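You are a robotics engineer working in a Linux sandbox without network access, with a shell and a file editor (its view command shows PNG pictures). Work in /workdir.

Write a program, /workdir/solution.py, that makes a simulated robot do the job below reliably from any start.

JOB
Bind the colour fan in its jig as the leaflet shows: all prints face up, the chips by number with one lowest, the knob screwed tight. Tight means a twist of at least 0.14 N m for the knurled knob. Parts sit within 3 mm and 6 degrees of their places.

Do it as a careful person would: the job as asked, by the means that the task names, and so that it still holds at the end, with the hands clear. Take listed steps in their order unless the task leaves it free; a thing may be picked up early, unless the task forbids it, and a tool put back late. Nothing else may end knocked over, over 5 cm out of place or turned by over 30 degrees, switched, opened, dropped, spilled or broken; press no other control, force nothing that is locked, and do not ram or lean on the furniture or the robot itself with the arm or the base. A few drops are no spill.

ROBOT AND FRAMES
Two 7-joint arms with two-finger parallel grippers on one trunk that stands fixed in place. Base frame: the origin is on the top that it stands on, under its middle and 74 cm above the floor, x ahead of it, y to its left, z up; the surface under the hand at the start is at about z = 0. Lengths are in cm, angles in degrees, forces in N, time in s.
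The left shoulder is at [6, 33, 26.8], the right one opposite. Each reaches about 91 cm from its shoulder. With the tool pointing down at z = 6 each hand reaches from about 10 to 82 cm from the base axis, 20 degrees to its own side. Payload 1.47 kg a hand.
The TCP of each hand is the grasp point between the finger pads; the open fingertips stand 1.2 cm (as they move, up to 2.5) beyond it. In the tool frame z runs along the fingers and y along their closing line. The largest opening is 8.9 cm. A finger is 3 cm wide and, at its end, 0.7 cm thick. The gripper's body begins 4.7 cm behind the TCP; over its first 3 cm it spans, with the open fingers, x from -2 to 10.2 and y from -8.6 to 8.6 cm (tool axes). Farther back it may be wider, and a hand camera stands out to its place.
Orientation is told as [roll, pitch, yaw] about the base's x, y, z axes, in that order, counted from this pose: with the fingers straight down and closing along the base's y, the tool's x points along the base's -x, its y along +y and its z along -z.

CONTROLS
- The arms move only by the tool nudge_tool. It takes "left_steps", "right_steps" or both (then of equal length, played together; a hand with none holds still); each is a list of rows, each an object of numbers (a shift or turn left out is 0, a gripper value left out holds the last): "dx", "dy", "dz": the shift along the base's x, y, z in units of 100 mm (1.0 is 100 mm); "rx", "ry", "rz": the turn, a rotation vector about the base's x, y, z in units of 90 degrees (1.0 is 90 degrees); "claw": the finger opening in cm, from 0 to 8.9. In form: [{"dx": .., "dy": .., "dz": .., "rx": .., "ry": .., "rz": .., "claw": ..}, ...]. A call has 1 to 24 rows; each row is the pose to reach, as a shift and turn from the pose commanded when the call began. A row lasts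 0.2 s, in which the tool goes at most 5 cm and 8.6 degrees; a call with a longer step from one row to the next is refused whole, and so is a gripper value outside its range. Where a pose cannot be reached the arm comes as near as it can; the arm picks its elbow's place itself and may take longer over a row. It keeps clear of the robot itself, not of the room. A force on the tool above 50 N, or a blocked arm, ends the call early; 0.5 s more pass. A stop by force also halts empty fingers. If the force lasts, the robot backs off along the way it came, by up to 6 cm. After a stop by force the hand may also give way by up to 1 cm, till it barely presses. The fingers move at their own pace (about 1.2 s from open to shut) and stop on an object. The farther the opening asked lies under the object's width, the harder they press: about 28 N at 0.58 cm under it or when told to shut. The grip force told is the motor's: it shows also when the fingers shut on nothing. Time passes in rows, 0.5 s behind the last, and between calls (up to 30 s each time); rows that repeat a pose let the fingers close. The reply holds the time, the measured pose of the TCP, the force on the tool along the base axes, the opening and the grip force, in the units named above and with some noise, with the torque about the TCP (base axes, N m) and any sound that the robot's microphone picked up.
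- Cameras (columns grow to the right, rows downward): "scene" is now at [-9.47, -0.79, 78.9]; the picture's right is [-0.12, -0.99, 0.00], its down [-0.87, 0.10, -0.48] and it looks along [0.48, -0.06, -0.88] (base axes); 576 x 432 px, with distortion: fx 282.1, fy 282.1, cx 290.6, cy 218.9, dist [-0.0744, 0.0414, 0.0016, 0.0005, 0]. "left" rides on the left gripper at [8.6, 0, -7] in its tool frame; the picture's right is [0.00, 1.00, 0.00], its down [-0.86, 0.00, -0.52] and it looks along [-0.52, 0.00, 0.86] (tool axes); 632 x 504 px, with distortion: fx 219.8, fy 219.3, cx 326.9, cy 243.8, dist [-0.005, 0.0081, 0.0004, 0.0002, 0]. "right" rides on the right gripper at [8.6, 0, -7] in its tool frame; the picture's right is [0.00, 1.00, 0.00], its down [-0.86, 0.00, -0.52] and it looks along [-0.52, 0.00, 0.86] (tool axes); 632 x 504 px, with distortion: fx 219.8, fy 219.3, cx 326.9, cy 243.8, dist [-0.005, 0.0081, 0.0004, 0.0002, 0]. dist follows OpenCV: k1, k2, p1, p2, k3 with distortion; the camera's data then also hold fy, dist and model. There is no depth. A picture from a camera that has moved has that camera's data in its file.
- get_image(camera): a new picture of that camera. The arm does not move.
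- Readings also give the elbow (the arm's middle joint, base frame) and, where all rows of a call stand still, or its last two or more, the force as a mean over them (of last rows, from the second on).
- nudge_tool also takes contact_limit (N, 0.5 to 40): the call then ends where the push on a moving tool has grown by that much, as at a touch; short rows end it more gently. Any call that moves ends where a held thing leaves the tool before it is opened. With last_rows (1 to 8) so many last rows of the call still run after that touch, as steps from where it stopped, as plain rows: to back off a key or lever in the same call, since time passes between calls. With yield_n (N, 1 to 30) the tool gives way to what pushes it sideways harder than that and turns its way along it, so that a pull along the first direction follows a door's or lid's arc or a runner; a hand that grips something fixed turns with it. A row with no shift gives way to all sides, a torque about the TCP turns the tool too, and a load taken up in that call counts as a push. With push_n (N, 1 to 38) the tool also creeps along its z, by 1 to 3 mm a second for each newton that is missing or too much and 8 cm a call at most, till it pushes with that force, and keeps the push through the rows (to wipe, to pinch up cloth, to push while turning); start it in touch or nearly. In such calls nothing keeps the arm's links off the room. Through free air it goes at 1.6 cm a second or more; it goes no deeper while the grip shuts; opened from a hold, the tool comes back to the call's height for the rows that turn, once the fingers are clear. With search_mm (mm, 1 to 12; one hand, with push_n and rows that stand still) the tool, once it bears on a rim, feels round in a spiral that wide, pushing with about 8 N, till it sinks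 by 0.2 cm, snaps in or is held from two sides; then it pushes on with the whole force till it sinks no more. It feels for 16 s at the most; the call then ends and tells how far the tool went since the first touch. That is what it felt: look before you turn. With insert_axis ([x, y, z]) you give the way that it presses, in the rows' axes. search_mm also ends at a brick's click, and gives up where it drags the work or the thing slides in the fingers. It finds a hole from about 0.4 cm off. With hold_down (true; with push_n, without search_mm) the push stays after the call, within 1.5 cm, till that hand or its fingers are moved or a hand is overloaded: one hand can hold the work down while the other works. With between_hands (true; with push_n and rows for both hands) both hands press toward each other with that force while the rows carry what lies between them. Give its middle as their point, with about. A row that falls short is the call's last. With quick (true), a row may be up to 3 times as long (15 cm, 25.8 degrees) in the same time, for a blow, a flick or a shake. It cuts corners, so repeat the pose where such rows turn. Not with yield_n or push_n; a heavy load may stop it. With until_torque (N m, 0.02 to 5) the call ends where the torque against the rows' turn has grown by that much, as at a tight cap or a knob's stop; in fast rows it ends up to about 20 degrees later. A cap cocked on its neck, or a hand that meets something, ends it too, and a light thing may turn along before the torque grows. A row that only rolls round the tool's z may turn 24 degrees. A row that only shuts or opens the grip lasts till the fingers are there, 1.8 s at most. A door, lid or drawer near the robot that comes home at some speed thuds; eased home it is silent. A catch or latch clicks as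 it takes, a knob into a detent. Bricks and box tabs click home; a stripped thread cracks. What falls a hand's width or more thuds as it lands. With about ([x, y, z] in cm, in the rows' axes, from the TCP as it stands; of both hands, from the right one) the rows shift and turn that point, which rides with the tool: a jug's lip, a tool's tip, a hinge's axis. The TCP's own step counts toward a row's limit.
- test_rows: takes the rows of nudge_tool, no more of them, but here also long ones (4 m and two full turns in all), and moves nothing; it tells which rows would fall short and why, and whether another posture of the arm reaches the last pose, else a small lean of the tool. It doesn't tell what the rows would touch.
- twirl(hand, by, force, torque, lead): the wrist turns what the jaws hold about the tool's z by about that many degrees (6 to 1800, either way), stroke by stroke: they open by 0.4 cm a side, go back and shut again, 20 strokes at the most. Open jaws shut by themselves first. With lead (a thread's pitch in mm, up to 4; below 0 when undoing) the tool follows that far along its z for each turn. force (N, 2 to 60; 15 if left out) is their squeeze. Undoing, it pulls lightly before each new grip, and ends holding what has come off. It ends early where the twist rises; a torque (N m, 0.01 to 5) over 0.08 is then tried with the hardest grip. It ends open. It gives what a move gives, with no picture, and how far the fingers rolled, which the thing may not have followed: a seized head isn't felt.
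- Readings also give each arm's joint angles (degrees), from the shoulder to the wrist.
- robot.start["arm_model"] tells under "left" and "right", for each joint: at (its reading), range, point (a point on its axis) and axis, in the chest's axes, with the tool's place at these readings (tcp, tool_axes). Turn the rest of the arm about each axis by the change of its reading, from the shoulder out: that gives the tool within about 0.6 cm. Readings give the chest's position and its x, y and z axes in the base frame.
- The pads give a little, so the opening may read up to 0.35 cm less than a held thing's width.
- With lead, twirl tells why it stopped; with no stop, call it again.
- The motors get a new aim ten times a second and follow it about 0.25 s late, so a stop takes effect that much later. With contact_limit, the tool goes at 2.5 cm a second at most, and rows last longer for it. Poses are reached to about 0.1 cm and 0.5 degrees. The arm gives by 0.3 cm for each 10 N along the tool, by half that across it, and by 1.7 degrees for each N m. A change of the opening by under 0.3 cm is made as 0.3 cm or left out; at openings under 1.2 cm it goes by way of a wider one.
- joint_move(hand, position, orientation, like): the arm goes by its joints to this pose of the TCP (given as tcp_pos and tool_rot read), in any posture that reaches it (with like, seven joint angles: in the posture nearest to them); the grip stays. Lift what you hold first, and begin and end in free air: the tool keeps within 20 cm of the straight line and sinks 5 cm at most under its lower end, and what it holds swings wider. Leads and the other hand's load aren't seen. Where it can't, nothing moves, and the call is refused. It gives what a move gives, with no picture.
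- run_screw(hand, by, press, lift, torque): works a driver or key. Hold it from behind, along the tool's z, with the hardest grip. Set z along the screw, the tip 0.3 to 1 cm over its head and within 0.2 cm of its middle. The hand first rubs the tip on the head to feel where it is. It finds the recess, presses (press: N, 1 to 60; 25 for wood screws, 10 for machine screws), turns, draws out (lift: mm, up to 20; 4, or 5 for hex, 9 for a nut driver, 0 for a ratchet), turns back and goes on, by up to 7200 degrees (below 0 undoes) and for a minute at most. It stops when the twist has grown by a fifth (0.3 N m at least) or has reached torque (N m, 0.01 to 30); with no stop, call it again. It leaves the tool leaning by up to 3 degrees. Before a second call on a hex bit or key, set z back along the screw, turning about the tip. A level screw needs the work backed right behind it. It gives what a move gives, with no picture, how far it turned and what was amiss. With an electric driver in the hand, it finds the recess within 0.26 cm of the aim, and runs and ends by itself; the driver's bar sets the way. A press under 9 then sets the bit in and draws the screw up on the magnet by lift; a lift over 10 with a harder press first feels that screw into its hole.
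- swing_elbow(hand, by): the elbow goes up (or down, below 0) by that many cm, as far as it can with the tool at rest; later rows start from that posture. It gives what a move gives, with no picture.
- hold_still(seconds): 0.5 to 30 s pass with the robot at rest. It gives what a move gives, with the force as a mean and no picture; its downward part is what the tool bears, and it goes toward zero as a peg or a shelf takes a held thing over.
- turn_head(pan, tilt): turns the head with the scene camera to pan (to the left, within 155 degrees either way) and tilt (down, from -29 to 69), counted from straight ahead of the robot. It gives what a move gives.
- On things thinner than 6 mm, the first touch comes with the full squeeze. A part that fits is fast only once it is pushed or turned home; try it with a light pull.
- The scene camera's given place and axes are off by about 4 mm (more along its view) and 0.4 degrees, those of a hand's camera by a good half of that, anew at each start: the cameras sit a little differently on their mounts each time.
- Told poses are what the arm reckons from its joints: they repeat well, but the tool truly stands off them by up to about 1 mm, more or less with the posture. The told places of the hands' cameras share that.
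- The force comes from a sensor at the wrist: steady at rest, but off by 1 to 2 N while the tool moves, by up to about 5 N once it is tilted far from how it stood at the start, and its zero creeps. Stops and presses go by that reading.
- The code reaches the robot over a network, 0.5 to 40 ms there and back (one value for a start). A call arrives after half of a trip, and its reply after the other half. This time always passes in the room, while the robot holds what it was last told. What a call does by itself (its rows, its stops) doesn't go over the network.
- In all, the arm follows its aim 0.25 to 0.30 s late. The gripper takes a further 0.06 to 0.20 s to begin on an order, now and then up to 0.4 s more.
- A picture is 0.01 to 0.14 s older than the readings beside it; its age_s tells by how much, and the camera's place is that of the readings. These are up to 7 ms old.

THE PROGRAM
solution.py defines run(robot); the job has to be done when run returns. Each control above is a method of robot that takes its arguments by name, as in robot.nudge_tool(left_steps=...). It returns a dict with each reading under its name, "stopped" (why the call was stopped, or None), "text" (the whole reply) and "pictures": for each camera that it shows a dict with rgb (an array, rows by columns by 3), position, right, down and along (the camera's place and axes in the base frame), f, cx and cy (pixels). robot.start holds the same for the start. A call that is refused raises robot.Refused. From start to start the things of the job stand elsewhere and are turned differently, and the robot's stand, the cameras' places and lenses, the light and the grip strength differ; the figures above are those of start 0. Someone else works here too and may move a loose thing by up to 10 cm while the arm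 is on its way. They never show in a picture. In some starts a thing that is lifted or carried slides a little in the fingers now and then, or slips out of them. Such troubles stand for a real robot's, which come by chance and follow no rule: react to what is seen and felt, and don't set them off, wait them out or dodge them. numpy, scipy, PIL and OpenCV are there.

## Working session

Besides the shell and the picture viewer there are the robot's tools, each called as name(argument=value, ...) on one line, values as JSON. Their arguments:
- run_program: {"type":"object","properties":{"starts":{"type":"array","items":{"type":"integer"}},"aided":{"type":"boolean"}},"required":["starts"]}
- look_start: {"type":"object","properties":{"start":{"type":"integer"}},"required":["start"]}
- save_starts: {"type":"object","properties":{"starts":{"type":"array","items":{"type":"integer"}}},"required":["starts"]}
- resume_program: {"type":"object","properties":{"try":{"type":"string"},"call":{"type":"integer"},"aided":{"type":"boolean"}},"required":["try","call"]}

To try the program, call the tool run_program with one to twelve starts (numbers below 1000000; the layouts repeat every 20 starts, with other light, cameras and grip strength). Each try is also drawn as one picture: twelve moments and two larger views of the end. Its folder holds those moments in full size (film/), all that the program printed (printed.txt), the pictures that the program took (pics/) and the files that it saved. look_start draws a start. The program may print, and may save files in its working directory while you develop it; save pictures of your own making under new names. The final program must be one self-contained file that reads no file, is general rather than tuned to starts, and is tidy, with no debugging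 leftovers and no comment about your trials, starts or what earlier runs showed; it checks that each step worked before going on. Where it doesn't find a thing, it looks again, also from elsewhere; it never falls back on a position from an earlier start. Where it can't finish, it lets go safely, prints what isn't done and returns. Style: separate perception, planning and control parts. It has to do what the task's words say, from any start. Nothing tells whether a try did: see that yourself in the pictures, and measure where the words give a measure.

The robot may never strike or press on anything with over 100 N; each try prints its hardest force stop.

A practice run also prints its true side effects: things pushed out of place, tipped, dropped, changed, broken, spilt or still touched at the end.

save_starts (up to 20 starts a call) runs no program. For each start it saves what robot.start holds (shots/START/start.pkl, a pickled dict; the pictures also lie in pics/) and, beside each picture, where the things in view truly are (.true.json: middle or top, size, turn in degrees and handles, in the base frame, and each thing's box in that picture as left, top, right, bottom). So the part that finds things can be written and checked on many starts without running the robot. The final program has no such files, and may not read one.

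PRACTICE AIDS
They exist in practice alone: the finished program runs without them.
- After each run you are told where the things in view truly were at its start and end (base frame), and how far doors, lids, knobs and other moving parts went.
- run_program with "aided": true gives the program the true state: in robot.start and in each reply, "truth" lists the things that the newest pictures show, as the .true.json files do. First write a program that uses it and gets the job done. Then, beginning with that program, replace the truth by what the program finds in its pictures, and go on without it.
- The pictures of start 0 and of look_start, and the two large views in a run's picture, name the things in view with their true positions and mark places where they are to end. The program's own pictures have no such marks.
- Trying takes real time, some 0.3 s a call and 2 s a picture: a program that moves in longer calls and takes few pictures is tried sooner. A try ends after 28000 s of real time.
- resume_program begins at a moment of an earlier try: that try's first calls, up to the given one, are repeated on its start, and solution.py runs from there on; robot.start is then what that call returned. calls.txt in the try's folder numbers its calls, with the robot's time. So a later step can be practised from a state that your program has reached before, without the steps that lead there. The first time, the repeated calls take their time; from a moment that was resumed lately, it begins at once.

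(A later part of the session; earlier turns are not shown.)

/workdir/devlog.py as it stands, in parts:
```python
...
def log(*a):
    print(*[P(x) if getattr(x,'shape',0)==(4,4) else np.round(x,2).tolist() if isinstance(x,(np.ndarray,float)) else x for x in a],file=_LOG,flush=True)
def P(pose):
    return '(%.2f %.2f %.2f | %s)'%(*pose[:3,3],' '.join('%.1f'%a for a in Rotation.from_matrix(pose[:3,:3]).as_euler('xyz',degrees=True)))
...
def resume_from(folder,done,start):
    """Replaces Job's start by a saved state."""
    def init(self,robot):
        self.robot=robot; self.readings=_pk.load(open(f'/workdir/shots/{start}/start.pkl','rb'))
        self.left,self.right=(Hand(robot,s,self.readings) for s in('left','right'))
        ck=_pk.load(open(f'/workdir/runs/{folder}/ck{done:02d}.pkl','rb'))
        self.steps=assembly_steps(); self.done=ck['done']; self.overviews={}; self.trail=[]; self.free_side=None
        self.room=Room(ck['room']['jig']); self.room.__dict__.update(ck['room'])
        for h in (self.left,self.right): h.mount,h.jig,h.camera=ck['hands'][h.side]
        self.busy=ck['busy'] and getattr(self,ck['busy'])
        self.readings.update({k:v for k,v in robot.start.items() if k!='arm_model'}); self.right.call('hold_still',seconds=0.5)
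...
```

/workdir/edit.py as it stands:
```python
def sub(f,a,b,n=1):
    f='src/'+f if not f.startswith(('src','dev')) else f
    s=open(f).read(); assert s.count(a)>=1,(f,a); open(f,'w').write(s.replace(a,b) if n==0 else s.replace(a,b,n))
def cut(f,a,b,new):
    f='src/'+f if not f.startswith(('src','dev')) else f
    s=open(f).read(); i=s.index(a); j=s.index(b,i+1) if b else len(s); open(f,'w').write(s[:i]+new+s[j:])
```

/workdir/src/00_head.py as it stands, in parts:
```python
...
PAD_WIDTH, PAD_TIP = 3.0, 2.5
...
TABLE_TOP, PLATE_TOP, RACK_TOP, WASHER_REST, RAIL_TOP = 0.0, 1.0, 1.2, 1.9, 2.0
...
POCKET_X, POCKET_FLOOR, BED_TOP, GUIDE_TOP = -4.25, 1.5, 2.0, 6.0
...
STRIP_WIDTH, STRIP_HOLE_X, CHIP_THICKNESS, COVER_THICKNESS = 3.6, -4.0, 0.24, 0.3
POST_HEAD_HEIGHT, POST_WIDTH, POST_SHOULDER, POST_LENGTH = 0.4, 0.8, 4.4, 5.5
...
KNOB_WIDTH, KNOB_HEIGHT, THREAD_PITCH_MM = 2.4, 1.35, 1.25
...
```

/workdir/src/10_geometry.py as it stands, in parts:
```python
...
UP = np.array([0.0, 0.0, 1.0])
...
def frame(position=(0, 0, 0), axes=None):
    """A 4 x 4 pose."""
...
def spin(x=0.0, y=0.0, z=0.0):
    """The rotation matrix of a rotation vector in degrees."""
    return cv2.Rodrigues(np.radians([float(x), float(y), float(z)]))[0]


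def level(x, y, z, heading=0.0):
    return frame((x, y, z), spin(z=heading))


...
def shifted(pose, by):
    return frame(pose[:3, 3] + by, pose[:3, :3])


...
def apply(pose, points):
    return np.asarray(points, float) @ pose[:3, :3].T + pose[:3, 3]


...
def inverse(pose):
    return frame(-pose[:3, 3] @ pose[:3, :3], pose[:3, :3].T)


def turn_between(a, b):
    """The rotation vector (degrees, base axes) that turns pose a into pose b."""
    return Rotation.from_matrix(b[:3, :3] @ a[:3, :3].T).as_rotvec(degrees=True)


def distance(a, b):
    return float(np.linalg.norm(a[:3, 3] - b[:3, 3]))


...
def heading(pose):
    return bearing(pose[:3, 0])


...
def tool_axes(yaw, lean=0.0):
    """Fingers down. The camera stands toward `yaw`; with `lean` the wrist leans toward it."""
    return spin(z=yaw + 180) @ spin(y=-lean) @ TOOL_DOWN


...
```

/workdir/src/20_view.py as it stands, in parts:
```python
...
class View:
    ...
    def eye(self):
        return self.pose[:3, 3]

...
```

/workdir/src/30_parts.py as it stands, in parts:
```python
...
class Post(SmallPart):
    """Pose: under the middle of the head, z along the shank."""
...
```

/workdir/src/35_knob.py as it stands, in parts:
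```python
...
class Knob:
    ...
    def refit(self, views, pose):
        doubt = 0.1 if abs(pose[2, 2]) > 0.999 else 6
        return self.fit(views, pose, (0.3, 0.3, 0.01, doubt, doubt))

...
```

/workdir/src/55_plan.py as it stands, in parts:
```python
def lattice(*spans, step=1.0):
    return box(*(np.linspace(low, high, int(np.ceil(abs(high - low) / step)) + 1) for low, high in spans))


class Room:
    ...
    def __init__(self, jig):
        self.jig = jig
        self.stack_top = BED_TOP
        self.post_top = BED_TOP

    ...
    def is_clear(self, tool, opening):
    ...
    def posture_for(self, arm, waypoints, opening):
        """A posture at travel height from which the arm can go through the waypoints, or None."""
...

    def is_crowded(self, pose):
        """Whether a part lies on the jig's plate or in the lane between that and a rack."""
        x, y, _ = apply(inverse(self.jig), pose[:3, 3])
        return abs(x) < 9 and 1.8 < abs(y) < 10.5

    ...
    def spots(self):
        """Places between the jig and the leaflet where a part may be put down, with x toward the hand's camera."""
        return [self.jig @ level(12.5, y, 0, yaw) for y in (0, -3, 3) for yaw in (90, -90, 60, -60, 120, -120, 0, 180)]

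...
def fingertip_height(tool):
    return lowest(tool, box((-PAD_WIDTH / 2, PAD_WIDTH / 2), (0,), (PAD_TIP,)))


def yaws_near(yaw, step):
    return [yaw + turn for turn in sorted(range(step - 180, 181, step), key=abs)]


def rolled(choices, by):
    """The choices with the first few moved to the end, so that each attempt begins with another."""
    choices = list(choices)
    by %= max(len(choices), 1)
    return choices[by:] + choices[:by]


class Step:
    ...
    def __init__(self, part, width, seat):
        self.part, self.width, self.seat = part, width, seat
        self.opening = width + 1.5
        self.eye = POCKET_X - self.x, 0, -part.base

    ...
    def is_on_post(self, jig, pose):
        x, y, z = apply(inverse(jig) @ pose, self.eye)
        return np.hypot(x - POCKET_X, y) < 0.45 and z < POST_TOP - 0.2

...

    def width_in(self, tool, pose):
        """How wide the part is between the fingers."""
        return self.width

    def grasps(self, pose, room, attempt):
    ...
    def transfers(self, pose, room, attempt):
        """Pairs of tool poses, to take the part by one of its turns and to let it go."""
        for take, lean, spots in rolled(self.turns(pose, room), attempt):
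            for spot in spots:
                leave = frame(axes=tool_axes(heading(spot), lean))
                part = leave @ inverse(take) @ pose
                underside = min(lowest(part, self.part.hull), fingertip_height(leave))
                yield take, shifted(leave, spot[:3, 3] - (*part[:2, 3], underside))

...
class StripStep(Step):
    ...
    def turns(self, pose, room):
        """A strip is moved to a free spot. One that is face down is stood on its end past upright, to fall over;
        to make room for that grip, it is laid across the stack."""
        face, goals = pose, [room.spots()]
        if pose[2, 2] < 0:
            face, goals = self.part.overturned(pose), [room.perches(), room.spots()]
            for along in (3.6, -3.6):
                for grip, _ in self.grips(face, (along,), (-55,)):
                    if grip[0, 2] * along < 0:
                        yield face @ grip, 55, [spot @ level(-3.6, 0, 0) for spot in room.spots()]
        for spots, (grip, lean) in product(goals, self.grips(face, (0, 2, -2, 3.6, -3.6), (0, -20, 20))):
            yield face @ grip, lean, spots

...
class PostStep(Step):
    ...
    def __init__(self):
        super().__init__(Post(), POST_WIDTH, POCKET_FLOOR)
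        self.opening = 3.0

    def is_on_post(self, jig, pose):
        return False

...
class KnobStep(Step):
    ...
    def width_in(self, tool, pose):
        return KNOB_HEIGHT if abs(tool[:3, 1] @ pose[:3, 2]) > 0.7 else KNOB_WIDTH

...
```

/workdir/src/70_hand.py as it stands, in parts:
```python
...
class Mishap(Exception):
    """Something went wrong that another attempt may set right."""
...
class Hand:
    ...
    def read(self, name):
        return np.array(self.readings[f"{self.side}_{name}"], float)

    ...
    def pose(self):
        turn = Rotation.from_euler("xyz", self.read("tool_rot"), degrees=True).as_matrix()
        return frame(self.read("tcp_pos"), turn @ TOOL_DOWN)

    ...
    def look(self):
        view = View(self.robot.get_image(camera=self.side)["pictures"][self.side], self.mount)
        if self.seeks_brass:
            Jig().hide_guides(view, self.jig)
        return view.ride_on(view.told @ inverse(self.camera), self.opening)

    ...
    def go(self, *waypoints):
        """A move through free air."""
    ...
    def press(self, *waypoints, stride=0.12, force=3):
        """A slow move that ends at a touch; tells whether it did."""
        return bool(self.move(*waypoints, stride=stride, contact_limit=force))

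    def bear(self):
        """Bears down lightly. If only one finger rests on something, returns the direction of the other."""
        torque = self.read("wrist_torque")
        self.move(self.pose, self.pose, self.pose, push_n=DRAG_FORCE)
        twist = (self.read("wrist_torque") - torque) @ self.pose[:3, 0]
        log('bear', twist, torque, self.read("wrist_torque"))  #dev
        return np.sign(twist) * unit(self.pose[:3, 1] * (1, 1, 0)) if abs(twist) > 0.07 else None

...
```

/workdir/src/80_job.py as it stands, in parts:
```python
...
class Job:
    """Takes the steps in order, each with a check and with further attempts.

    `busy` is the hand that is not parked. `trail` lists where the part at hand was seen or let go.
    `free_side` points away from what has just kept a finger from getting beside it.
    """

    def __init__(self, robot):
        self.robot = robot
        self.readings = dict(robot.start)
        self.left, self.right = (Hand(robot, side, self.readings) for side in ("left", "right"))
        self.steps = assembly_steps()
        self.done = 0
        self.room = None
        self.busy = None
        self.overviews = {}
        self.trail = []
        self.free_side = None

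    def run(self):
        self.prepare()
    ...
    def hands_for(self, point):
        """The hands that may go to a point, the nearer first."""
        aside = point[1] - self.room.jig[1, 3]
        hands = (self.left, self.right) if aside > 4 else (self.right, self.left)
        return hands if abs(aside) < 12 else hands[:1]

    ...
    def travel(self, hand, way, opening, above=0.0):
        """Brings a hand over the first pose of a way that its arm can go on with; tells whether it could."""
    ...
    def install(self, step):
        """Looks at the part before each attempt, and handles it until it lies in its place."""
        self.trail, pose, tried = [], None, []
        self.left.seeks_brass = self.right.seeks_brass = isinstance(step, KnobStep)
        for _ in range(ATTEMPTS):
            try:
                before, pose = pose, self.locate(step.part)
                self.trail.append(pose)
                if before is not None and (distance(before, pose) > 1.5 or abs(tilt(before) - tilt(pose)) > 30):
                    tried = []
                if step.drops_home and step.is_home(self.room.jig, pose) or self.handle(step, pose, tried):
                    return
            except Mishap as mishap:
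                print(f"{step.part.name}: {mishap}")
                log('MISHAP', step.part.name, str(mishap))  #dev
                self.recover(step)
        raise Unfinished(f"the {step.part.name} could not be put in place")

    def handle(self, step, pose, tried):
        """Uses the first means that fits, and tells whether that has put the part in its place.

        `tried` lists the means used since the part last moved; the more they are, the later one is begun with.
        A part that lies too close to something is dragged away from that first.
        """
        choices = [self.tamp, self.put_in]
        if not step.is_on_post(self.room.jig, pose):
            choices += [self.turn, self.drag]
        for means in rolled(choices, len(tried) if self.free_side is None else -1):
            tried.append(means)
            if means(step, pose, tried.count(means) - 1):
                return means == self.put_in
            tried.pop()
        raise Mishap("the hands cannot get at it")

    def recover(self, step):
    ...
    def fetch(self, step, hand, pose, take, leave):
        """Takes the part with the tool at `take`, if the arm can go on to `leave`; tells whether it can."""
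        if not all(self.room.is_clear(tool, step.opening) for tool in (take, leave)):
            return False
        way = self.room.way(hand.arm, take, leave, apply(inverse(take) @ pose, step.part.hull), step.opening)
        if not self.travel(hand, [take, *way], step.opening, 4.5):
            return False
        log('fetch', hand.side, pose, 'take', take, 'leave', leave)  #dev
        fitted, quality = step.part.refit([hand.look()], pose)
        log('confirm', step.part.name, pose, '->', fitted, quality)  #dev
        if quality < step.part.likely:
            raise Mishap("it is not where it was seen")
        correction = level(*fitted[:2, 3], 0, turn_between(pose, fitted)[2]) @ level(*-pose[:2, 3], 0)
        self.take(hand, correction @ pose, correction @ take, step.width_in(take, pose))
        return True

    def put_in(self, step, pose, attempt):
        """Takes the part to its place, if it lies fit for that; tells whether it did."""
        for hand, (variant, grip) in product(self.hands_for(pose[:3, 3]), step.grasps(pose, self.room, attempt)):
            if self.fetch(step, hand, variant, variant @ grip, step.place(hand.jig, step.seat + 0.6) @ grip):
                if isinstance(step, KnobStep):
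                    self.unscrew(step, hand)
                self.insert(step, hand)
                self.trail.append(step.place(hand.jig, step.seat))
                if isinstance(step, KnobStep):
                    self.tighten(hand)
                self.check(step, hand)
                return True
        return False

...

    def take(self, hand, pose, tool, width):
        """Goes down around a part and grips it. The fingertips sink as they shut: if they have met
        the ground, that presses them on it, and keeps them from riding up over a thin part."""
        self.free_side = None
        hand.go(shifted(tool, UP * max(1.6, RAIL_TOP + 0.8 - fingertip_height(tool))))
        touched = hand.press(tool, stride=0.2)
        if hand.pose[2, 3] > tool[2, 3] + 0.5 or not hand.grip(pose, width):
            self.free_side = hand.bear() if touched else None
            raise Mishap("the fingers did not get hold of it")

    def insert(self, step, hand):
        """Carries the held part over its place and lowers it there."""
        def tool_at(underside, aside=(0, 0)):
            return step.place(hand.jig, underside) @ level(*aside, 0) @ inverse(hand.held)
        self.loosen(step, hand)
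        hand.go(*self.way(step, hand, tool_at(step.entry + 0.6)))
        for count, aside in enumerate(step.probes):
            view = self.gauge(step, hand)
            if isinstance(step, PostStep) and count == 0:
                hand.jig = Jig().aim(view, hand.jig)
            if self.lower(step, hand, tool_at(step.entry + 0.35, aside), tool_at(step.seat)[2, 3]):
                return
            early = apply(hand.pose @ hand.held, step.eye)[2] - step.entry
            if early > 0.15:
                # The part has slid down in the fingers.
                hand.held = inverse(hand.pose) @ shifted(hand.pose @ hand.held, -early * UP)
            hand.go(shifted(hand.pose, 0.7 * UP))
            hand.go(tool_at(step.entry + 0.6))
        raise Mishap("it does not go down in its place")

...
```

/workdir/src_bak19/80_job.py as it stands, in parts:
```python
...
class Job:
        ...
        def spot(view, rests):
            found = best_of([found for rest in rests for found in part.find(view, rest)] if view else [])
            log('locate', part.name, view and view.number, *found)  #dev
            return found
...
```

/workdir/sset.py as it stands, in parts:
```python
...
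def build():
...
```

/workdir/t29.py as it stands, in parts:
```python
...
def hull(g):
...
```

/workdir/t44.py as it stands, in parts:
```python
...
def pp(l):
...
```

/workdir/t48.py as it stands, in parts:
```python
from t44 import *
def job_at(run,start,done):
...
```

```bash
cd /workdir; sed -n 260,417p src/30_parts.py; grep -n "hull" src/35_knob.py
```

```text
        pose, quality = best_of(self.fit(views, pose @ level(0, 0, 0, turn), spread, tries) for turn in turns)
        if self.rivals:
            scores = {chip: chip.likeness(views[-1], pose, 1) - 0.5 * chip.colour_gap(views[-1], pose)
                      for chip in self.rivals}
            quality *= ramp(scores[self] - max(scores.values()), -0.06, -0.01)
        return pose, quality

    def find(self, view, rest):
        return [self.identify([view], guess, (0.2, 0.15, 0, 0, 0, 2), 3)
                for guess in self.pattern.search(view, rest + self.base, range(0, 360, 5), 4)]

    def settle(self, views, pose):
        """Fits either face. A plain one has to stand out, as little else tells it from other things."""
        if sum(view.facing(pose) for view in views) < 0:
            pose = self.overturned(pose)
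        views = sorted((view for view in views if view.facing(pose) > 0.2), key=lambda view: view.facing(pose))
        if not views:
            return pose, 0.0
        spread = 0.3, 0.2, 0.25, 6, 3, 3
        fits = [self.identify(views, pose, spread, 6)] if self.ink is not None else []
        if best_of(fits)[1] < self.sure:
            plain, quality = self.back.identify(views, pose, spread, 6)
            quality *= ramp(max(self.contrast_at(view, plain) for view in views), 0.2, 0.5)
            if self.ink is None:
                return plain, quality
            fits += [(self.overturned(plain), quality ** 1.5), self.identify(views, plain, spread, 3)]
        return best_of(fits)

    def bedded(self, views, pose, rests):
        if pose[2, 2] < 0:
            return self.overturned(self.back.bedded(views, self.overturned(pose), rests))
        return super().bedded(views, pose, rests)

    def refit(self, views, pose):
        if pose[2, 2] < 0:
            other, quality = self.back.refit(views, self.overturned(pose))
            return self.overturned(other), quality
        return self.identify(views, pose, (0.2, 0.25, 0, 0, 0, 2), 10)

    def in_hand(self, view, pose):
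        fitted = self.fit([view], pose, (0.1, 0.04, 0.05, 0.5, 1, 0.4), 3)
        if fitted[1] < 0.8:
            return best_of([fitted, self.fit([view], pose, (0.6, 0.05, 0.3, 1, 6, 0.5), 24)])
        return fitted

    def seated(self, views, pose):
        return self.identify(views, pose, (0.08, 0.05, 0.08, 0.5, 1, 0.5), 4)


class SmallPart(Part):
    """A part whose outline alone might be taken for something else."""

    snap_within = 0.3

    def judged(self, views, pose, spread, tries):
        pose, quality = self.fit(views, pose, spread, tries)
        return pose, quality * max(self.likeness(view, pose) for view in views)

    def settle(self, views, pose):
        return self.judged(views, pose, (0.15, 0.15, 0.25, 4, 4, 6), 6)

    def refit(self, views, pose):
        spread = np.where(np.abs(pose[2, :3]) < 0.7, 0.15, 0)
        return self.judged(views, pose, (*spread, *np.where(spread, 0, 4)), 4)

    def seated(self, views, pose):
        return self.judged(views, pose, (0.08, 0.08, 0.05, 1, 1, 2), 3)


class Washer(SmallPart):
    """Pose: in the middle of the upper face."""

    name, colour, base = "washer", PAPER, WASHER_THICKNESS
    rests = WASHER_REST, RACK_TOP, TABLE_TOP
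    look_height = 8.0
    falls = [(0, (3.5, 3.5, 2.0, 20, 20, 1)), (70, (3.5, 3.5, 1.5, 15, 1, 120))]
    outline = (Outline.arc(0, 0, 0, WASHER_WIDTH / 2, WASHER_THICKNESS, 24)
               + Outline.arc(0, 0, 0, HOLE_WIDTH / 2, WASHER_THICKNESS, 12, 360, 0))
    hull = np.vstack([ring(WASHER_WIDTH / 2, z) for z in (-WASHER_THICKNESS, 0)])
    bare, beside = ring(0.78, count=8), [*np.split(ring(1.5, -0.2, 12), 3), ring(0.1, count=4)]
    pattern = Pattern(3.4, 3.4, 0.15, WOOD, [(disc(WASHER_WIDTH), PAPER), (disc(HOLE_WIDTH), WOOD)])

    def likeness(self, view, pose):
        """How clearly a white ring stands out from what is around it."""
        face, around = (view.colours(apply(pose, ring(radius))) for radius in (0.82, 1.5))
        if min(len(face), len(around)) < 8:
            return 0.0
        brighter = np.percentile(face.min(-1), 20) / np.percentile(around.min(-1), 65)
        return ramp(brighter, 1.0, 1.3) * ramp(np.median(face.min(-1) / face.max(-1)), 0.5, 0.7)

    def fit(self, views, pose, spread, tries=1):
        return fit_pose(views, self.outline, pose, np.r_[spread[:5], 0], (4, 3, 2, 2), tries)

    def find(self, view, rest):
        fits = [self.judged([view], guess, (0.2, 0.2, 0, 0, 0, 0), 1)
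                for guess in self.pattern.search(view, rest + WASHER_THICKNESS, [0], 6)]
        return [(pose, quality * wood_around(view, pose, 1.5)) for pose, quality in fits]

    def in_hand(self, view, pose):
        return self.fit([view], pose, (0.15, 0.03, 0.05, 0.5, 1, 2), 4)


class Post(SmallPart):
    """Pose: under the middle of the head, z along the shank."""

    name, colour, base = "post", STEEL, 0.0
    rests = RACK_TOP, TABLE_TOP
    sure, look_height = 0.58, 11.0
    falls = [(0, (3.5, 3.5, 1.0, 5, 5, 1)), (93, (4.0, 4.0, 1.0, 10, 1, 120))]
    outline = (Outline.rectangle(-0.8, 0.8, -0.8, 0.8, POST_HEAD_HEIGHT, POST_HEAD_HEIGHT, (7, 7)).with_feet()
               + Outline.flanks(1.2, 4.2, POST_WIDTH / 2, 5) + Outline.flanks(4.65, 5.2, 0.28, 3)
               + Outline.arc(0, 0, POST_LENGTH, 0.2, 0, 6))
    hull = np.vstack([box((-0.8, 0.8), (-0.8, 0.8), (0, POST_HEAD_HEIGHT)), ring(0.25, POST_LENGTH, 4)])
    bare = np.vstack([box((0,), (0,), np.linspace(1.2, 5.1, 7)), box((-0.55, 0.55), (0,), (0.2,))])
    beside = [*(box((x,), (0,), (2, 3, 4, 5)) for x in (-0.8, 0.8)),
              np.array([(0, 0, 6.3), (0, 0, -1.2), (-1.4, 0, 0.2), (1.4, 0, 0.2)])]
    pattern = Pattern(3.2, 3.2, 0.15, WOOD, [(patch(-0.8, 0.8, -0.8, 0.8), STEEL)], coolness)

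    def contrast(self, view, places, turns):
        """The shank's sides are where the camera sees them."""
        axes = turns[..., 2]
        across = unit(np.cross(axes, places - view.eye))
        return super().contrast(view, places, np.stack([across, np.cross(axes, across), axes], -1))

    def likeness(self, view, pose):
        return ramp(self.contrast_at(view, pose), 0.03, 0.08)

    def steel_on_wood(self, view, pose):
        """How clearly steel shows at the head and at the tip, with wood around the head."""
        head = view.colours(apply(pose, box((-0.6, 0.6), (-0.6, 0.6), (POST_HEAD_HEIGHT,))))
        tip = view.colours(apply(pose, np.outer(np.linspace(4.6, 5.4, 5), UP)))
        around = view.colours(apply(pose, ring(1.7)))
        if len(head) < 2 or len(tip) < 3 or len(around) < 6:
            return 0.0
        ground = np.percentile(blueness(around), 60)
        return (ramp(np.median(blueness(head)) / ground, 1.0, 1.2) * ramp(np.median(blueness(tip)) / ground, 1.0, 1.2)
                * wood_around(view, pose, 1.7))

    def fit(self, views, pose, spread, tries=1):
        return fit_pose(views, self.outline, pose, spread, (4, 3, 2, 2), tries, enough=0.8)

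    def settle(self, views, pose):
        """The head may be turned any way about the shank."""
        pose = best_of(self.fit(views, pose @ level(0, 0, 0, turn), (0.2, 0.2, 0.3, 4, 4, 8), 3)
                       for turn in (0, 22, 45, 67))[0]
        return self.judged(views, pose, (0.15, 0.15, 0.25, 3, 3, 8), 8)

    def find(self, view, rest):
        fits = [self.fit([view], raised(guess, rest), (0.15, 0.15, 0, 0, 0, 8), 3)
                for guess in self.pattern.search(view, rest + POST_HEAD_HEIGHT, range(0, 90, 15), 12)]
        return [(pose, quality * self.steel_on_wood(view, pose)) for pose, quality in fits]

    def in_hand(self, view, pose):
        """The two edges of the head's wall lie close together, so the search keeps near each guess."""
        return fit_pose([view], self.outline, pose, (0.12, 0.03, 0.03, 0.5, 1.5, 2), (2, 2, 1.5), 8, enough=0.85,
                        judge=lambda fitted: 1 - 0.6 * distance(fitted, pose))


12:    hull = np.vstack([ring(radius, z, 28) for radius, z in
39:            points = apply(moved(values), self.hull)
70:        quality *= ramp(lowest(best, self.hull), TABLE_TOP - 1.0, TABLE_TOP - 0.5)
78:            radius = np.linalg.norm(view.project(apply(frame(centre), self.hull)) - blob.mean(0), axis=-1).max()
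97:        underside = lowest(pose, self.hull)
```

```bash
cd /workdir; sed -n 8,16p src/35_knob.py; python3 - <<'E'
from edit import sub,cut
sub('55_plan.py','''    def is_crowded(self, pose):''','''    def is_shaky(self, part, pose):
        """Whether a part lies on a stack so low that a push on its edge would roll it off the narrow bed."""
        x, y, z = apply(inverse(self.jig) @ pose, lattice(*zip(part.hull.min(0), part.hull.max(0)), step=0.5)).T
        above = (abs(x) < 5.5) & (abs(y) < 1.8) & (z > self.stack_top - 0.2)
        return BED_TOP < self.post_top and self.stack_top < BED_TOP + 1.4 and above.any()

    def is_crowded(self, pose):''')
sub('55_plan.py','''def yaws_near(yaw, step):''','''def opening_for(width):
    return max(width + 1.5, 3.0)


def is_same_grip(a, b):
    """Whether two poses of the tool bring the fingertips to about the same places."""
    tips = frame((0, 0, PAD_TIP))
    return distance(a @ tips, b @ tips) < 0.9 and abs(a[:3, 1] @ b[:3, 1]) > 0.97


def yaws_near(yaw, step):''')
sub('55_plan.py','''        self.opening = width + 1.5
''','''        self.opening = opening_for(width)
''')
sub('55_plan.py','''        super().__init__(Post(), POST_WIDTH, POCKET_FLOOR)
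        self.opening = 3.0
''','''        super().__init__(Post(), POST_WIDTH, POCKET_FLOOR)
''')
sub('55_plan.py','''        """How wide the part is between the fingers."""
        return self.width
''','''        """How wide the part is between the fingers."""
        return np.ptp(self.part.hull[:, 2]) if abs(tool[:3, 1] @ pose[:3, 2]) > 0.7 else self.width
''')
sub('55_plan.py','''    def width_in(self, tool, pose):
        return KNOB_HEIGHT if abs(tool[:3, 1] @ pose[:3, 2]) > 0.7 else KNOB_WIDTH

''','')
sub('55_plan.py','''                leave = frame(axes=tool_axes(heading(spot), lean))
''','''                leave = frame(axes=spot[:3, :3] @ tool_axes(0, lean))
''')
sub('55_plan.py','''        """A strip is moved to a free spot. One that is face down is stood on its end past upright, to fall over;
        to make room for that grip, it is laid across the stack."""
        face, goals = pose, [room.spots()]
''','''        """A strip is moved to a free spot. One that stands on its edge is taken by its faces and let go aslant,
        to fall face up. One that is face down is stood on its end past upright, to fall over; to make room
        for that grip, it is laid across the stack."""
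        up = np.sign(pose[2, 1])
        for along, way in product((0, 1.5, -1.5, 3.5, -3.5), (1, -1)) if abs(pose[2, 1]) > 0.7 else ():
            axes = np.array([(way, 0, 0), (0, 0, way * up), (0, -up, 0)]).T
            grip = frame((along, up * (STRIP_WIDTH / 2 - 0.9 + PAD_TIP), -self.part.base / 2), axes)
            yield pose @ grip, 0, [spot @ frame(axes=spin(x=-25 * way * up)) for spot in room.spots()]
        face, goals = pose, [room.spots()]
''')
sub('80_job.py','''    `free_side` points away from what has just kept a finger from getting beside it.
''','''    `blocked` lists the tool's poses at which something kept a finger from getting beside it, and
    `free_side` points away from the last such thing.
''')
sub('80_job.py','''        self.trail = []
        self.free_side = None
''','''        self.trail = []
        self.blocked = []
        self.free_side = None
''')
sub('80_job.py','''        self.trail, pose, tried = [], None, []
''','''        self.trail, self.blocked, pose, tried = [], [], None, []
''')
sub('80_job.py','''                    tried = []
''','''                    self.blocked, tried = [], []
''')
sub('80_job.py','''        A part that lies too close to something is dragged away from that first.
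        """
        choices = [self.tamp, self.put_in]
        if not step.is_on_post(self.room.jig, pose):
            choices += [self.turn, self.drag]
        for means in rolled(choices, len(tried) if self.free_side is None else -1):
''','''        A part that lies too close to something is dragged away from that first, but one on a shaky stack last.
        """
        choices = [self.tamp, self.put_in]
        if not step.is_on_post(self.room.jig, pose):
            choices += [self.turn, self.drag]
        if not self.room.is_shaky(step.part, pose):
            choices = rolled(choices, len(tried) if self.free_side is None else -1)
        for means in choices:
''')
sub('80_job.py','''            tried.pop()
        raise''','''            tried.pop()
        self.blocked = []
        raise''')
cut('80_job.py','''        if not all(self.room.is_clear(tool, step.opening) for tool in (take, leave)):''','''    def put_in(self''','''        width = step.width_in(take, pose)
        opening = opening_for(width)
        if any(is_same_grip(take, other) for other in self.blocked):
            return False
        if not all(self.room.is_clear(tool, opening) for tool in (take, leave)):
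            return False
        way = self.room.way(hand.arm, take, leave, apply(inverse(take) @ pose, step.part.hull), step.opening)
        if not self.travel(hand, [take, *way], opening, 4.5):
            return False
        log('fetch', hand.side, pose, 'take', take, 'leave', leave)  #dev
        # Of a strip that is taken by its faces, the camera would see no more than the edge.
        correction = self.confirm(step, hand, pose) if width > COVER_THICKNESS + 0.1 else np.eye(4)
        self.take(step, hand, correction @ pose, correction @ take)
        return True

    def confirm(self, step, hand, pose):
        """Looks from just over the part; returns how far it lies off the pose."""
        fitted, quality = step.part.refit([hand.look()], pose)
        log('confirm', step.part.name, pose, '->', fitted, quality)  #dev
        if quality < step.part.likely:
            raise Mishap("it is not where it was seen")
        return level(*fitted[:2, 3], 0, turn_between(pose, fitted)[2]) @ level(*-pose[:2, 3], 0)

''')
cut('80_job.py','''    def take(self, hand, pose, tool, width):''','''    def insert(self''','''    def take(self, step, hand, pose, tool):
        """Goes down around a part and grips it. The fingertips sink as they shut: if they have met
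        the ground, that presses them on it, and keeps them from riding up over a thin part."""
        self.free_side = None
        hand.go(shifted(tool, UP * max(1.6, RAIL_TOP + 0.8 - fingertip_height(tool))))
        touched = hand.press(tool, stride=0.2)
        if hand.pose[2, 3] < tool[2, 3] + 0.5 and hand.grip(pose, step.width_in(tool, pose)):
            return
        if touched:
            self.blocked.append(tool)
            self.free_side = None if self.room.is_shaky(step.part, pose) else hand.bear()
        raise Mishap("the fingers did not get hold of it")

''')
E
sed -i 's/self.trail=\[\]; self.free_side=None/self.trail=[]; self.blocked=[]; self.free_side=None/' devlog.py; cat edit.py; cat chaos.py; cat cR.py; ls c*.py r*.py
```

```text
    name, base = "knob", KNOB_HEIGHT / 2
    rests = RACK_TOP, TABLE_TOP
    sure, likely, clear = 0.65, 0.45, 0.65
    look_height = 7.5
    hull = np.vstack([ring(radius, z, 28) for radius, z in
                      ((1.12, -KNOB_HEIGHT / 2), (1.21, -0.5), (1.21, 0.46), (1.13, 0.6), (0.9, KNOB_HEIGHT / 2))])
    bearings = ring(1.0, count=32)[:, :2]

    def silhouette(self, view, pose):
def sub(f,a,b,n=1):
    f='src/'+f if not f.startswith(('src','dev')) else f
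    s=open(f).read(); assert s.count(a)>=1,(f,a); open(f,'w').write(s.replace(a,b) if n==0 else s.replace(a,b,n))
def cut(f,a,b,new):
    f='src/'+f if not f.startswith(('src','dev')) else f
    s=open(f).read(); i=s.index(a); j=s.index(b,i+1) if b else len(s); open(f,'w').write(s[:i]+new+s[j:])
# ---- development only: makes parts drop ----
import json as _js
class CH:
    rng=None; plan={}; step=None; chance=1.0; kinds=('chip','cover'); dropped=set(); near=0.7
_seed=[0]
_init0=Job.__init__
def _init(self,robot):
    _init0(self,robot); CH.rng=np.random.default_rng(int(abs(self.right.pose[0,3]*1000+self.left.pose[1,3]*77))+_seed[0]); CH.job=self
Job.__init__=_init
_insert0=Job.insert
def _insert(self,step,hand):
    name=step.part.name
    if name not in CH.dropped and any(k in name for k in CH.kinds) and CH.rng.random()<CH.chance:
        CH.dropped.add(name)
        goal=step.place(hand.jig,step.entry+0.6)@inverse(hand.held)
        way=self.way(step,hand,goal); poses=path_through(hand.pose,way,3.5,8.0)
        fine=path_through(way[0],way[1:3],0.25,8.0)
        d=np.array([np.hypot(*(p[:2,3]-goal[:2,3])) for p in fine])
        want=CH.rng.uniform(0.3,9) if CH.rng.random()<CH.near else CH.rng.uniform(0,d.max())
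        k=int(np.argmin(abs(d-want))); at=fine[k]
        side=hand.side; w=hand.opening
        poses=path_through(hand.pose,[way[0],*([way[1]] if d[k]<np.hypot(*(way[1][:2,3]-goal[:2,3])) else []),at],3.5,8.0)
        if len(poses)>23: hand.move(*poses[:-20],stride=9); poses=poses[-20:]
        st=hand.pose
        rows=[dict(zip(("dx","dy","dz","rx","ry","rz"),np.r_[(p[:3,3]-st[:3,3])/10,turn_between(st,p)/90].tolist())) for p in poses+poses[-1:]]
        rows[max(len(rows)-4,0)]['claw']=w+0.9
        hand.call('nudge_tool',**{side+'_steps':rows})
        log('CHAOS drop',name,inverse(hand.jig)@hand.pose@hand.held); CH.mark=_N[0]
        hand.call('nudge_tool',**{side+'_steps':[{'claw':max(w-0.5,0)},{}]})
        raise Mishap('CHAOS')
    return _insert0(self,step,hand)
Job.insert=_insert
_TN=dict(zip([s.part.name for s in assembly_steps()],['binding post','back cover']+[c+' chip' for c in 'red orange yellow green teal blue purple pink brown grey silver white'.split()]+['title cover','nylon washer','knurled knob']))
_inspect0=Job.inspect
def _inspect(self,part,guess):
    r=_inspect0(self,part,guess)
    log('RESULT',part.name,inverse(self.room.jig)@r[0],r[1])
    return r
Job.inspect=_inspect
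_install0=Job.install
def _install(self,step):
    n=_N[0]; t=self.readings['clock']
    import io,contextlib
    b=io.StringIO()
    try:
        with contextlib.redirect_stdout(b): _install0(self,step)
    finally:
        L=[l.split(': ')[1][:12] for l in b.getvalue().split('\n') if l]
        if len(L)>1 or _N[0]-n>60: print(step.part.name,_N[0]-n,'calls',*L,sep='|')
Job.install=_install
_prep0=Job.prepare
def _prep(self):
    _prep0(self)
    if getattr(CH,'upto',None): self.steps=self.steps[:CH.upto]
Job.prepare=_prep
ATTEMPTS=70
# per-start trouble; the run ends at the first failed step
import glob as _gl
CONF=eval(open('/workdir/conf.txt').read()) if False else __CONF__
_init1=Job.__init__
def _init2(self,robot):
    _init1(self,robot)
    CH.flips=set(); CH.threads=set(); CH.again={}; CH.flip=False
    for key,c in CONF:
        if np.allclose(key,np.r_[self.right.pose[:3,3],self.left.pose[:3,3]],atol=0.03):
            for k,v in c.items(): setattr(CH,k,v)
            break
    else: print('NO CONF')
Job.__init__=_init2
_turns0=StripStep.turns
StripStep.turns=lambda self,pose,room:_turns0(self,self.part.overturned(pose) if CH.flip and pose[2,2]>0 else pose,room)
_put0=Job.put_in
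def _put(self,step,pose,attempt):
    n=step.part.name
    CH.flip=n in CH.flips and pose[2,2]>0
    if CH.flip: return False
    if n in CH.flips: CH.flips.discard(n); log('CHAOS flipped',n)
    if n in CH.dropped and CH.again.get(n): CH.again[n]-=1; CH.dropped.discard(n)
    return _put0(self,step,pose,attempt)
Job.put_in=_put
_lower0=Job.lower
def _lower(self,step,hand,start,height):
    n=step.part.name
    if n in CH.threads:
        CH.threads.discard(n); hand.go(start)
        z=start[2,3]-CH.rng.uniform(0,min(2.5,start[2,3]-height-0.5))
        hand.press(raised(start,z)); log('CHAOS drop',n,inverse(hand.jig)@hand.pose@hand.held)
        side=hand.side; w=hand.opening
        hand.call('nudge_tool',**{side+'_steps':[{'claw':w+0.9},{}]})
        hand.call('nudge_tool',**{side+'_steps':[{'claw':max(w-0.5,0)},{}]})
        raise Mishap('THREAD')
    return _lower0(self,step,hand,start,height)
Job.lower=_lower
_insp2=Job.inspect
def _insp3(self,part,guess):
    if _N[0]-CH.mark>getattr(CH,'cap',240): raise Unfinished('CAP '+part.name)
    return _insp2(self,part,guess)
Job.inspect=_insp3
_inst1=Job.install
def _inst(self,step):
    CH.mark=_N[0]; _inst1(self,step)
Job.install=_inst
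cP.py
cQ.py
cR.py
cS.py
chaos.pyls: cannot access 'r*.py': No such file or directory
```

save_starts(starts=[43,50])

```text
shots/43: start.pkl, pics/000_scene.true.json, pics/000_right.true.json, pics/000_left.true.json
shots/50: start.pkl, pics/000_scene.true.json, pics/000_right.true.json, pics/000_left.true.json
```

```bash
cd /workdir; cat build.sh; sed -n 128,136p runs/034_start43/calls.txt | cut -c1-150; grep -n "#50[0-9] \|#510 \|CHAOS" runs/027_start16/log.txt | cut -c1-140 | tail -14; grep -n "#66[0-9] \|#670 \|CHAOS" runs/031_start4/log.txt | cut -c1-140 | tail -14; ls runs/027_start16/ck* runs/031_start4/ck* runs/034_start43/ck*
```

```text
#!/bin/bash
# build.sh final | build.sh [extra files]
cd /workdir
if [ "$1" = final ]; then cat src/*.py | grep -v '#dev$' > solution.py
else cat src/*.py devlog.py "$@" > solution.py; fi
python3 -m py_compile solution.py
128 176.5 s get_image
129 177.5 s nudge_tool
130 179.8 s nudge_tool
131 181.8 s nudge_tool
132 184.6 s nudge_tool
133 185.9 s nudge_tool
134 187.0 s nudge_tool
135 189.0 s joint_move
136 189.1 s get_image
615:MISHAP chip 3 CHAOS
661:  #500 l nudge  t 808.4 29.31 3.1 10.0 | -0.2 0.2 -177.9 F 0.3 0.2 -0.8 Tz -0.01 gap 3.6 16.3 q 10 -6 42 146 6 39 49   
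662:CHAOS drop chip 4 (2.84 4.18 8.05 | 0.3 -0.2 1.2)
663:  #501 l nudge  t 809.7 29.32 3.11 10.0 | -0.2 0.2 -177.9 F 0.2 -0.1 -0.5 Tz -0.01 gap 4.51 0.0 q 10 -6 42 146 6 39 49   
664:  #502 l nudge  t 811.0 29.32 3.11 10.0 | -0.2 0.2 -177.9 F 0.3 0.0 -0.5 Tz -0.02 gap 3.12 0.0 q 10 -6 42 146 6 39 49   
665:MISHAP chip 4 CHAOS
666:  #503 l nudge  t 812.4 29.32 3.11 10.0 | -0.2 0.2 -177.9 F 0.1 0.0 -0.6 Tz -0.02 gap 4.8 0.1 q 10 -6 42 146 6 39 49   
667:  #504 l nudge  t 813.5 29.33 3.07 13.98 | -0.2 0.2 -177.9 F 0.2 -0.1 -0.8 Tz -0.02 gap 4.8 0.0 q 12 -13 40 143 11 47 46   
668:  #505 l joint  t 815.5 30.4 5.21 14.97 | 0.2 0.2 -115.0 F 0.0 -0.1 -0.8 Tz -0.02 gap 4.8 0.1 q 17 -15 31 144 10 49 106   
669:  #506 look left v127 
670:  #507 l joint  t 819.0 30.41 5.21 14.98 | -0.1 0.1 105.1 F -0.3 -0.1 -0.9 Tz -0.01 gap 4.8 0.1 q 21 -15 27 144 9 49 -33   
671:  #508 look left v128 
672:  #509 l joint  t 821.2 30.42 5.2 14.99 | 0.0 0.1 175.2 F 0.1 0.1 -0.4 Tz -0.02 gap 4.8 0.1 q 17 -15 31 144 10 49 36   
673:  #510 look left v129 
879:  #666 look right v166 
880:  #667 r joint  t 1148.2 30.7 -6.21 16.13 | 0.1 0.0 104.9 F 0.0 0.3 -0.3 Tz 0.01 gap 5.04 0.0 q 45 -15 2 144 1 51 122   
881:  #668 look right v167 
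882:  #669 r joint  t 1150.3 30.73 -6.2 16.2 | 0.1 0.0 175.3 F -0.2 0.3 -0.3 Tz 0.0 gap 5.04 0.0 q 47 -15 0 144 0 51 52   
883:  #670 look right v168 
1646:CHAOS drop chip 7 (-0.20 -0.01 5.41 | -0.2 -0.0 -0.2)
2424:CHAOS flipped chip 9
3574:CHAOS drop chip 12 (-0.20 -0.05 6.40 | 0.1 0.0 -0.1)
4819:CHAOS drop washer (0.59 -9.17 8.19 | 0.0 0.0 -0.0)
4822:MISHAP washer CHAOS
5188:CHAOS drop knob (16.03 -24.00 8.49 | 0.2 0.2 -0.0)
5191:MISHAP knob CHAOS
5218:CHAOS drop knob (-3.60 -0.73 8.41 | 0.0 0.1 -1.4)
5221:MISHAP knob CHAOS
runs/027_start16/ck00.pkl
runs/027_start16/ck01.pkl
runs/027_start16/ck02.pkl
runs/027_start16/ck03.pkl
runs/027_start16/ck04.pkl
runs/027_start16/ck05.pkl
runs/027_start16/ck06.pkl
runs/031_start4/ck00.pkl
runs/031_start4/ck01.pkl
runs/031_start4/ck02.pkl
runs/031_start4/ck03.pkl
runs/031_start4/ck04.pkl
runs/031_start4/ck05.pkl
runs/031_start4/ck06.pkl
runs/031_start4/ck07.pkl
runs/031_start4/ck08.pkl
runs/031_start4/ck09.pkl
runs/031_start4/ck10.pkl
runs/031_start4/ck11.pkl
runs/031_start4/ck12.pkl
runs/031_start4/ck13.pkl
runs/031_start4/ck14.pkl
runs/031_start4/ck15.pkl
runs/031_start4/ck16.pkl
runs/034_start43/ck00.pkl
runs/034_start43/ck01.pkl
runs/034_start43/ck02.pkl
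runs/034_start43/ck03.pkl
runs/034_start43/ck04.pkl
```

```bash
cd /workdir; cat > res.py <<'E'
# resumes by the clock: (clock, folder, done, start, guess in jig frame, steps)
CASES=__CASES__
_runR=run
def run(robot):
    c=min(CASES,key=lambda c:abs(c[0]-robot.start['clock']))
    resume_from(*c[1:4])
    g0=Job.guesses; first=[1]
    def guesses(self,part):
        if first:
            first.pop(); self.trail.append(self.room.jig@level(*c[4]))
        yield from g0(self,part)
    Job.guesses=guesses
    i0=Job.__init__
    def init(self,robot):
        i0(self,robot); self.steps=self.steps[:self.done+c[5]]
        self.busy=self.left if c[6]=='l' else self.right
    Job.__init__=init
    _runR(robot)
E
cat > mkres.py <<'E'
import subprocess
def mkres(cases):
    open('cT.py','w').write(open('res.py').read().replace('__CASES__',repr(cases)))
    subprocess.run('./build.sh cT.py',shell=True,check=True)
E
sed -n 868,879p runs/031_start4/log.txt | cut -c1-170; python3 - <<'E'
from t48 import *
for run,s,d,l in (('034_start43',43,4,'(-0.09 -0.39 4.61 | 70.5 0.1 11.3)'),('027_start16',16,5,'(3.29 7.60 1.66 | 85.3 0.6 -9.1)'),('031_start4',4,5,'(-0.36 -1.52 3.43 | 67.7 -8.2 5.2)')):
    j=job_at(run,s,d); st=j.steps[d]; p=j.room.jig@pp(l); print(run,st.part.name,j.room.is_shaky(st.part,p))
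    for k,((take,leave),hand) in enumerate(product(st.transfers(p,j.room,0),j.hands_for(p[:3,3]))):
        op=opening_for(st.width_in(take,p))
        if not all(j.room.is_clear(t,op) for t in (take,leave)): continue
        way=j.room.way(hand.arm,take,leave,apply(inverse(take)@p,st.part.hull),st.opening)
        if j.room.posture_for(hand.arm,[take,*way],op) is not None:
            print(k,hand.side,op,P(inverse(j.room.jig)@take),P(inverse(j.room.jig)@leave),P(inverse(j.room.jig)@leave@inverse(take)@p), np.linalg.det(take[:3,:3])); break
E
```

```text
  #658 r nudge  t 1130.9 31.24 -6.9 9.65 | -18.7 -0.8 179.7 F 0.0 0.0 -0.4 Tz 0.01 gap 5.12 0.0 q 43 -12 0 158 34 26 13   
fetch right (30.71 -6.18 3.15 | 18.7 0.8 -0.4) take (31.23 -6.85 5.09 | -161.3 0.8 -0.4) leave (31.17 -6.07 5.14 | 180.0 0.0 0.1)
  #659 look right v165 
confirm chip 4 (30.71 -6.18 3.15 | 18.7 0.8 -0.4) -> (30.68 -6.18 3.15 | 18.7 0.8 -0.3) 0.81
  #660 r nudge  t 1132.0 31.24 -6.8 6.68 | -18.7 -0.8 179.6 F -0.2 -0.1 -0.2 Tz 0.01 gap 5.12 0.1 q 46 -6 -1 158 43 20 6   
  #661 r nudge {'contact_limit': 3} t 1134.4 31.16 -6.81 5.03 | -18.7 -0.7 179.7 F -0.1 0.0 -0.3 Tz -0.01 gap 5.12 0.1 q 47 -2 -1 157 49 18 0   
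  #662 r nudge  t 1140.2 31.2 -6.62 5.34 | -18.7 -0.4 -179.9 F -0.9 1.9 5.2 Tz 0.21 gap 3.87 16.5 q 47 -3 -1 157 48 18 1   
  #663 r nudge  t 1141.8 31.21 -6.6 5.36 | -18.6 -0.3 -179.7 F -0.1 0.2 -0.5 Tz 0.0 gap 5.04 0.1 q 47 -3 -1 157 48 18 1   
MISHAP chip 4 the fingers did not get hold of it
  #664 r nudge  t 1143.1 31.2 -6.95 13.67 | -18.8 -0.8 179.7 F -0.2 0.1 -0.5 Tz 0.0 gap 5.04 0.0 q 40 -20 1 157 28 34 19   
  #665 r joint  t 1144.6 30.7 -6.22 16.16 | -0.1 -0.2 -114.9 F -0.1 0.2 -0.4 Tz 0.01 gap 5.04 0.2 q 47 -15 0 144 0 51 -18   
  #666 look right v166 
034_start43 chip 3 True
0 right 3.0 (-0.33 0.83 7.77 | 160.5 0.1 11.3) (10.95 -0.00 4.76 | 155.0 0.0 90.0) (12.50 -0.00 1.73 | 65.0 0.0 90.0) 1.0000000000000004
027_start16 chip 4 False
0 left 3.0 (3.39 7.99 5.04 | 175.3 0.6 -9.1) (10.95 0.00 4.76 | 155.0 0.0 90.0) (12.50 0.00 1.73 | 65.0 0.0 90.0) 1.0
031_start4 chip 4 True
0 right 3.0 (-0.93 -0.16 6.50 | 157.7 -8.2 5.2) (10.95 0.00 4.76 | 155.0 0.0 90.0) (12.50 0.00 1.73 | 65.0 -0.0 90.0) 1.0
```

```bash
cd /workdir; python3 - <<'E'
from mkres import mkres
mkres([(185.9,'034_start43',4,43,(0,0,3),2,'r'),(812.4,'027_start16',5,16,(3,6,2),1,'l'),(1141.8,'031_start4',5,4,(0,0,3),1,'r')])
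E
```

```text
(no output)
```

resume_program(try="034_start43", call=133)

```text
start 43: the program ran to its end; ended at 307 s after 71 calls; force stops 0; side effects: none; picture: runs/036_start43/film.png
truly, at the start (base frame, cm): binding post middle [41.0, -28.4, 3.9], turned -90.0 degrees; back cover middle [38.6, 37.5, 2.2], turned -86.0 degrees; red chip middle [29.3, -15.2, 2.1], turned -90.0 degrees; orange chip middle [25.3, 23.4, 2.1], turned -86.0 degrees; yellow chip middle [43.5, -15.2, 2.1], turned -90.0 degrees; green chip middle [39.9, 17.7, 2.1], turned -86.0 degrees; teal chip middle [24.5, 36.6, 2.1], turned -86.0 degrees; blue chip middle [29.3, -28.4, 2.1], turned -90.0 degrees; purple chip middle [39.1, 30.9, 2.1], turned -86.0 degrees; pink chip middle [29.3, -8.6, 2.1], turned -90.0 degrees; brown chip middle [25.8, 16.8, 2.1], turned -86.0 degrees; grey chip middle [43.5, -8.6, 2.1], turned -90.0 degrees; silver chip middle [24.9, 30.0, 2.1], turned -86.0 degrees; white chip middle [39.5, 24.3, 2.1], turned -86.0 degrees; title cover middle [29.3, -21.8, 2.2], turned -90.0 degrees; nylon washer middle [40.5, -22.0, 2.1], turned -90.0 degrees
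truly, at the end (base frame, cm): binding post middle [26.7, 4.1, 4.2], turned -89.0 degrees; back cover middle [30.8, 4.1, 2.2], turned -90.0 degrees; red chip middle [30.8, 4.0, 2.4], turned -90.0 degrees; orange chip middle [30.8, 4.1, 2.7], turned -90.0 degrees; yellow chip middle [30.7, 4.1, 2.9], turned -90.0 degrees; green chip middle [30.8, 4.1, 3.2], turned -90.0 degrees; teal chip middle [24.5, 36.6, 2.1], turned -86.0 degrees; blue chip middle [29.3, -28.4, 2.1], turned -90.0 degrees; purple chip middle [39.1, 30.9, 2.1], turned -86.0 degrees; pink chip middle [29.3, -8.6, 2.1], turned -90.0 degrees; brown chip middle [25.8, 16.8, 2.1], turned -86.0 degrees; grey chip middle [43.5, -8.6, 2.1], turned -90.0 degrees; silver chip middle [24.9, 30.0, 2.1], turned -86.0 degrees; white chip middle [39.5, 24.3, 2.1], turned -86.0 degrees; title cover middle [29.3, -21.8, 2.2], turned -90.0 degrees; nylon washer middle [40.5, -22.0, 2.1], turned -90.0 degrees
chip 3: it slipped out of the fingers
The fan is bound and the knob is tight.
cpu 22 calls 71 looks 18
```

resume_program(try="027_start16", call=503)

```text
start 16: the program ran to its end; ended at 1035 s after 109 calls; force stops 0; side effects: none; picture: runs/037_start16/film.png
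truly, at the start (base frame, cm): binding post middle [33.1, -33.6, 3.9], turned -10.0 degrees; back cover middle [34.2, 31.9, 2.2], turned -86.0 degrees; red chip middle [22.0, -21.2, 2.1], turned -83.0 degrees; orange chip middle [20.9, 17.8, 2.1], turned -86.0 degrees; yellow chip middle [36.1, -19.4, 2.1], turned -83.0 degrees; green chip middle [35.5, 12.2, 2.1], turned -86.0 degrees; teal chip middle [20.0, 31.0, 2.1], turned -86.0 degrees; blue chip middle [23.7, -34.3, 2.1], turned -83.0 degrees; purple chip middle [34.6, 25.4, 2.1], turned -86.0 degrees; pink chip middle [21.2, -14.7, 2.1], turned -83.0 degrees; brown chip middle [21.3, 11.2, 2.1], turned -86.0 degrees; grey chip middle [35.3, -12.9, 2.1], turned -83.0 degrees; silver chip middle [20.4, 24.4, 2.1], turned -86.0 degrees; white chip middle [35.0, 18.8, 2.1], turned -86.0 degrees; title cover middle [22.8, -27.8, 2.2], turned -83.0 degrees; nylon washer middle [34.0, -26.6, 2.1], turned -83.0 degrees
truly, at the end (base frame, cm): binding post middle [21.7, -1.0, 4.2], turned 0.0 degrees; back cover middle [25.7, -1.0, 2.2], turned 89.0 degrees; red chip middle [25.8, -1.0, 2.4], turned -91.0 degrees; orange chip middle [25.7, -1.0, 2.7], turned -90.0 degrees; yellow chip middle [25.7, -1.0, 2.9], turned -90.0 degrees; green chip middle [25.7, -1.0, 3.2], turned -90.0 degrees; teal chip middle [20.0, 31.0, 2.1], turned -86.0 degrees; blue chip middle [23.7, -34.7, 2.1], turned -85.0 degrees; purple chip middle [34.6, 25.4, 2.1], turned -86.0 degrees; pink chip middle [21.8, -15.0, 2.1], turned -85.0 degrees; brown chip middle [21.3, 11.3, 2.1], turned -86.0 degrees; grey chip middle [35.8, -13.6, 2.1], turned -84.0 degrees; silver chip middle [20.4, 24.4, 2.1], turned -86.0 degrees; white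 chip middle [35.0, 18.8, 2.1], turned -86.0 degrees; title cover middle [23.1, -28.2, 2.2], turned -85.0 degrees; nylon washer middle [34.2, -27.2, 2.1], turned -84.0 degrees
chip 4: it slipped out of the fingers
The fan is bound and the knob is tight.
cpu 71 calls 109 looks 33
```

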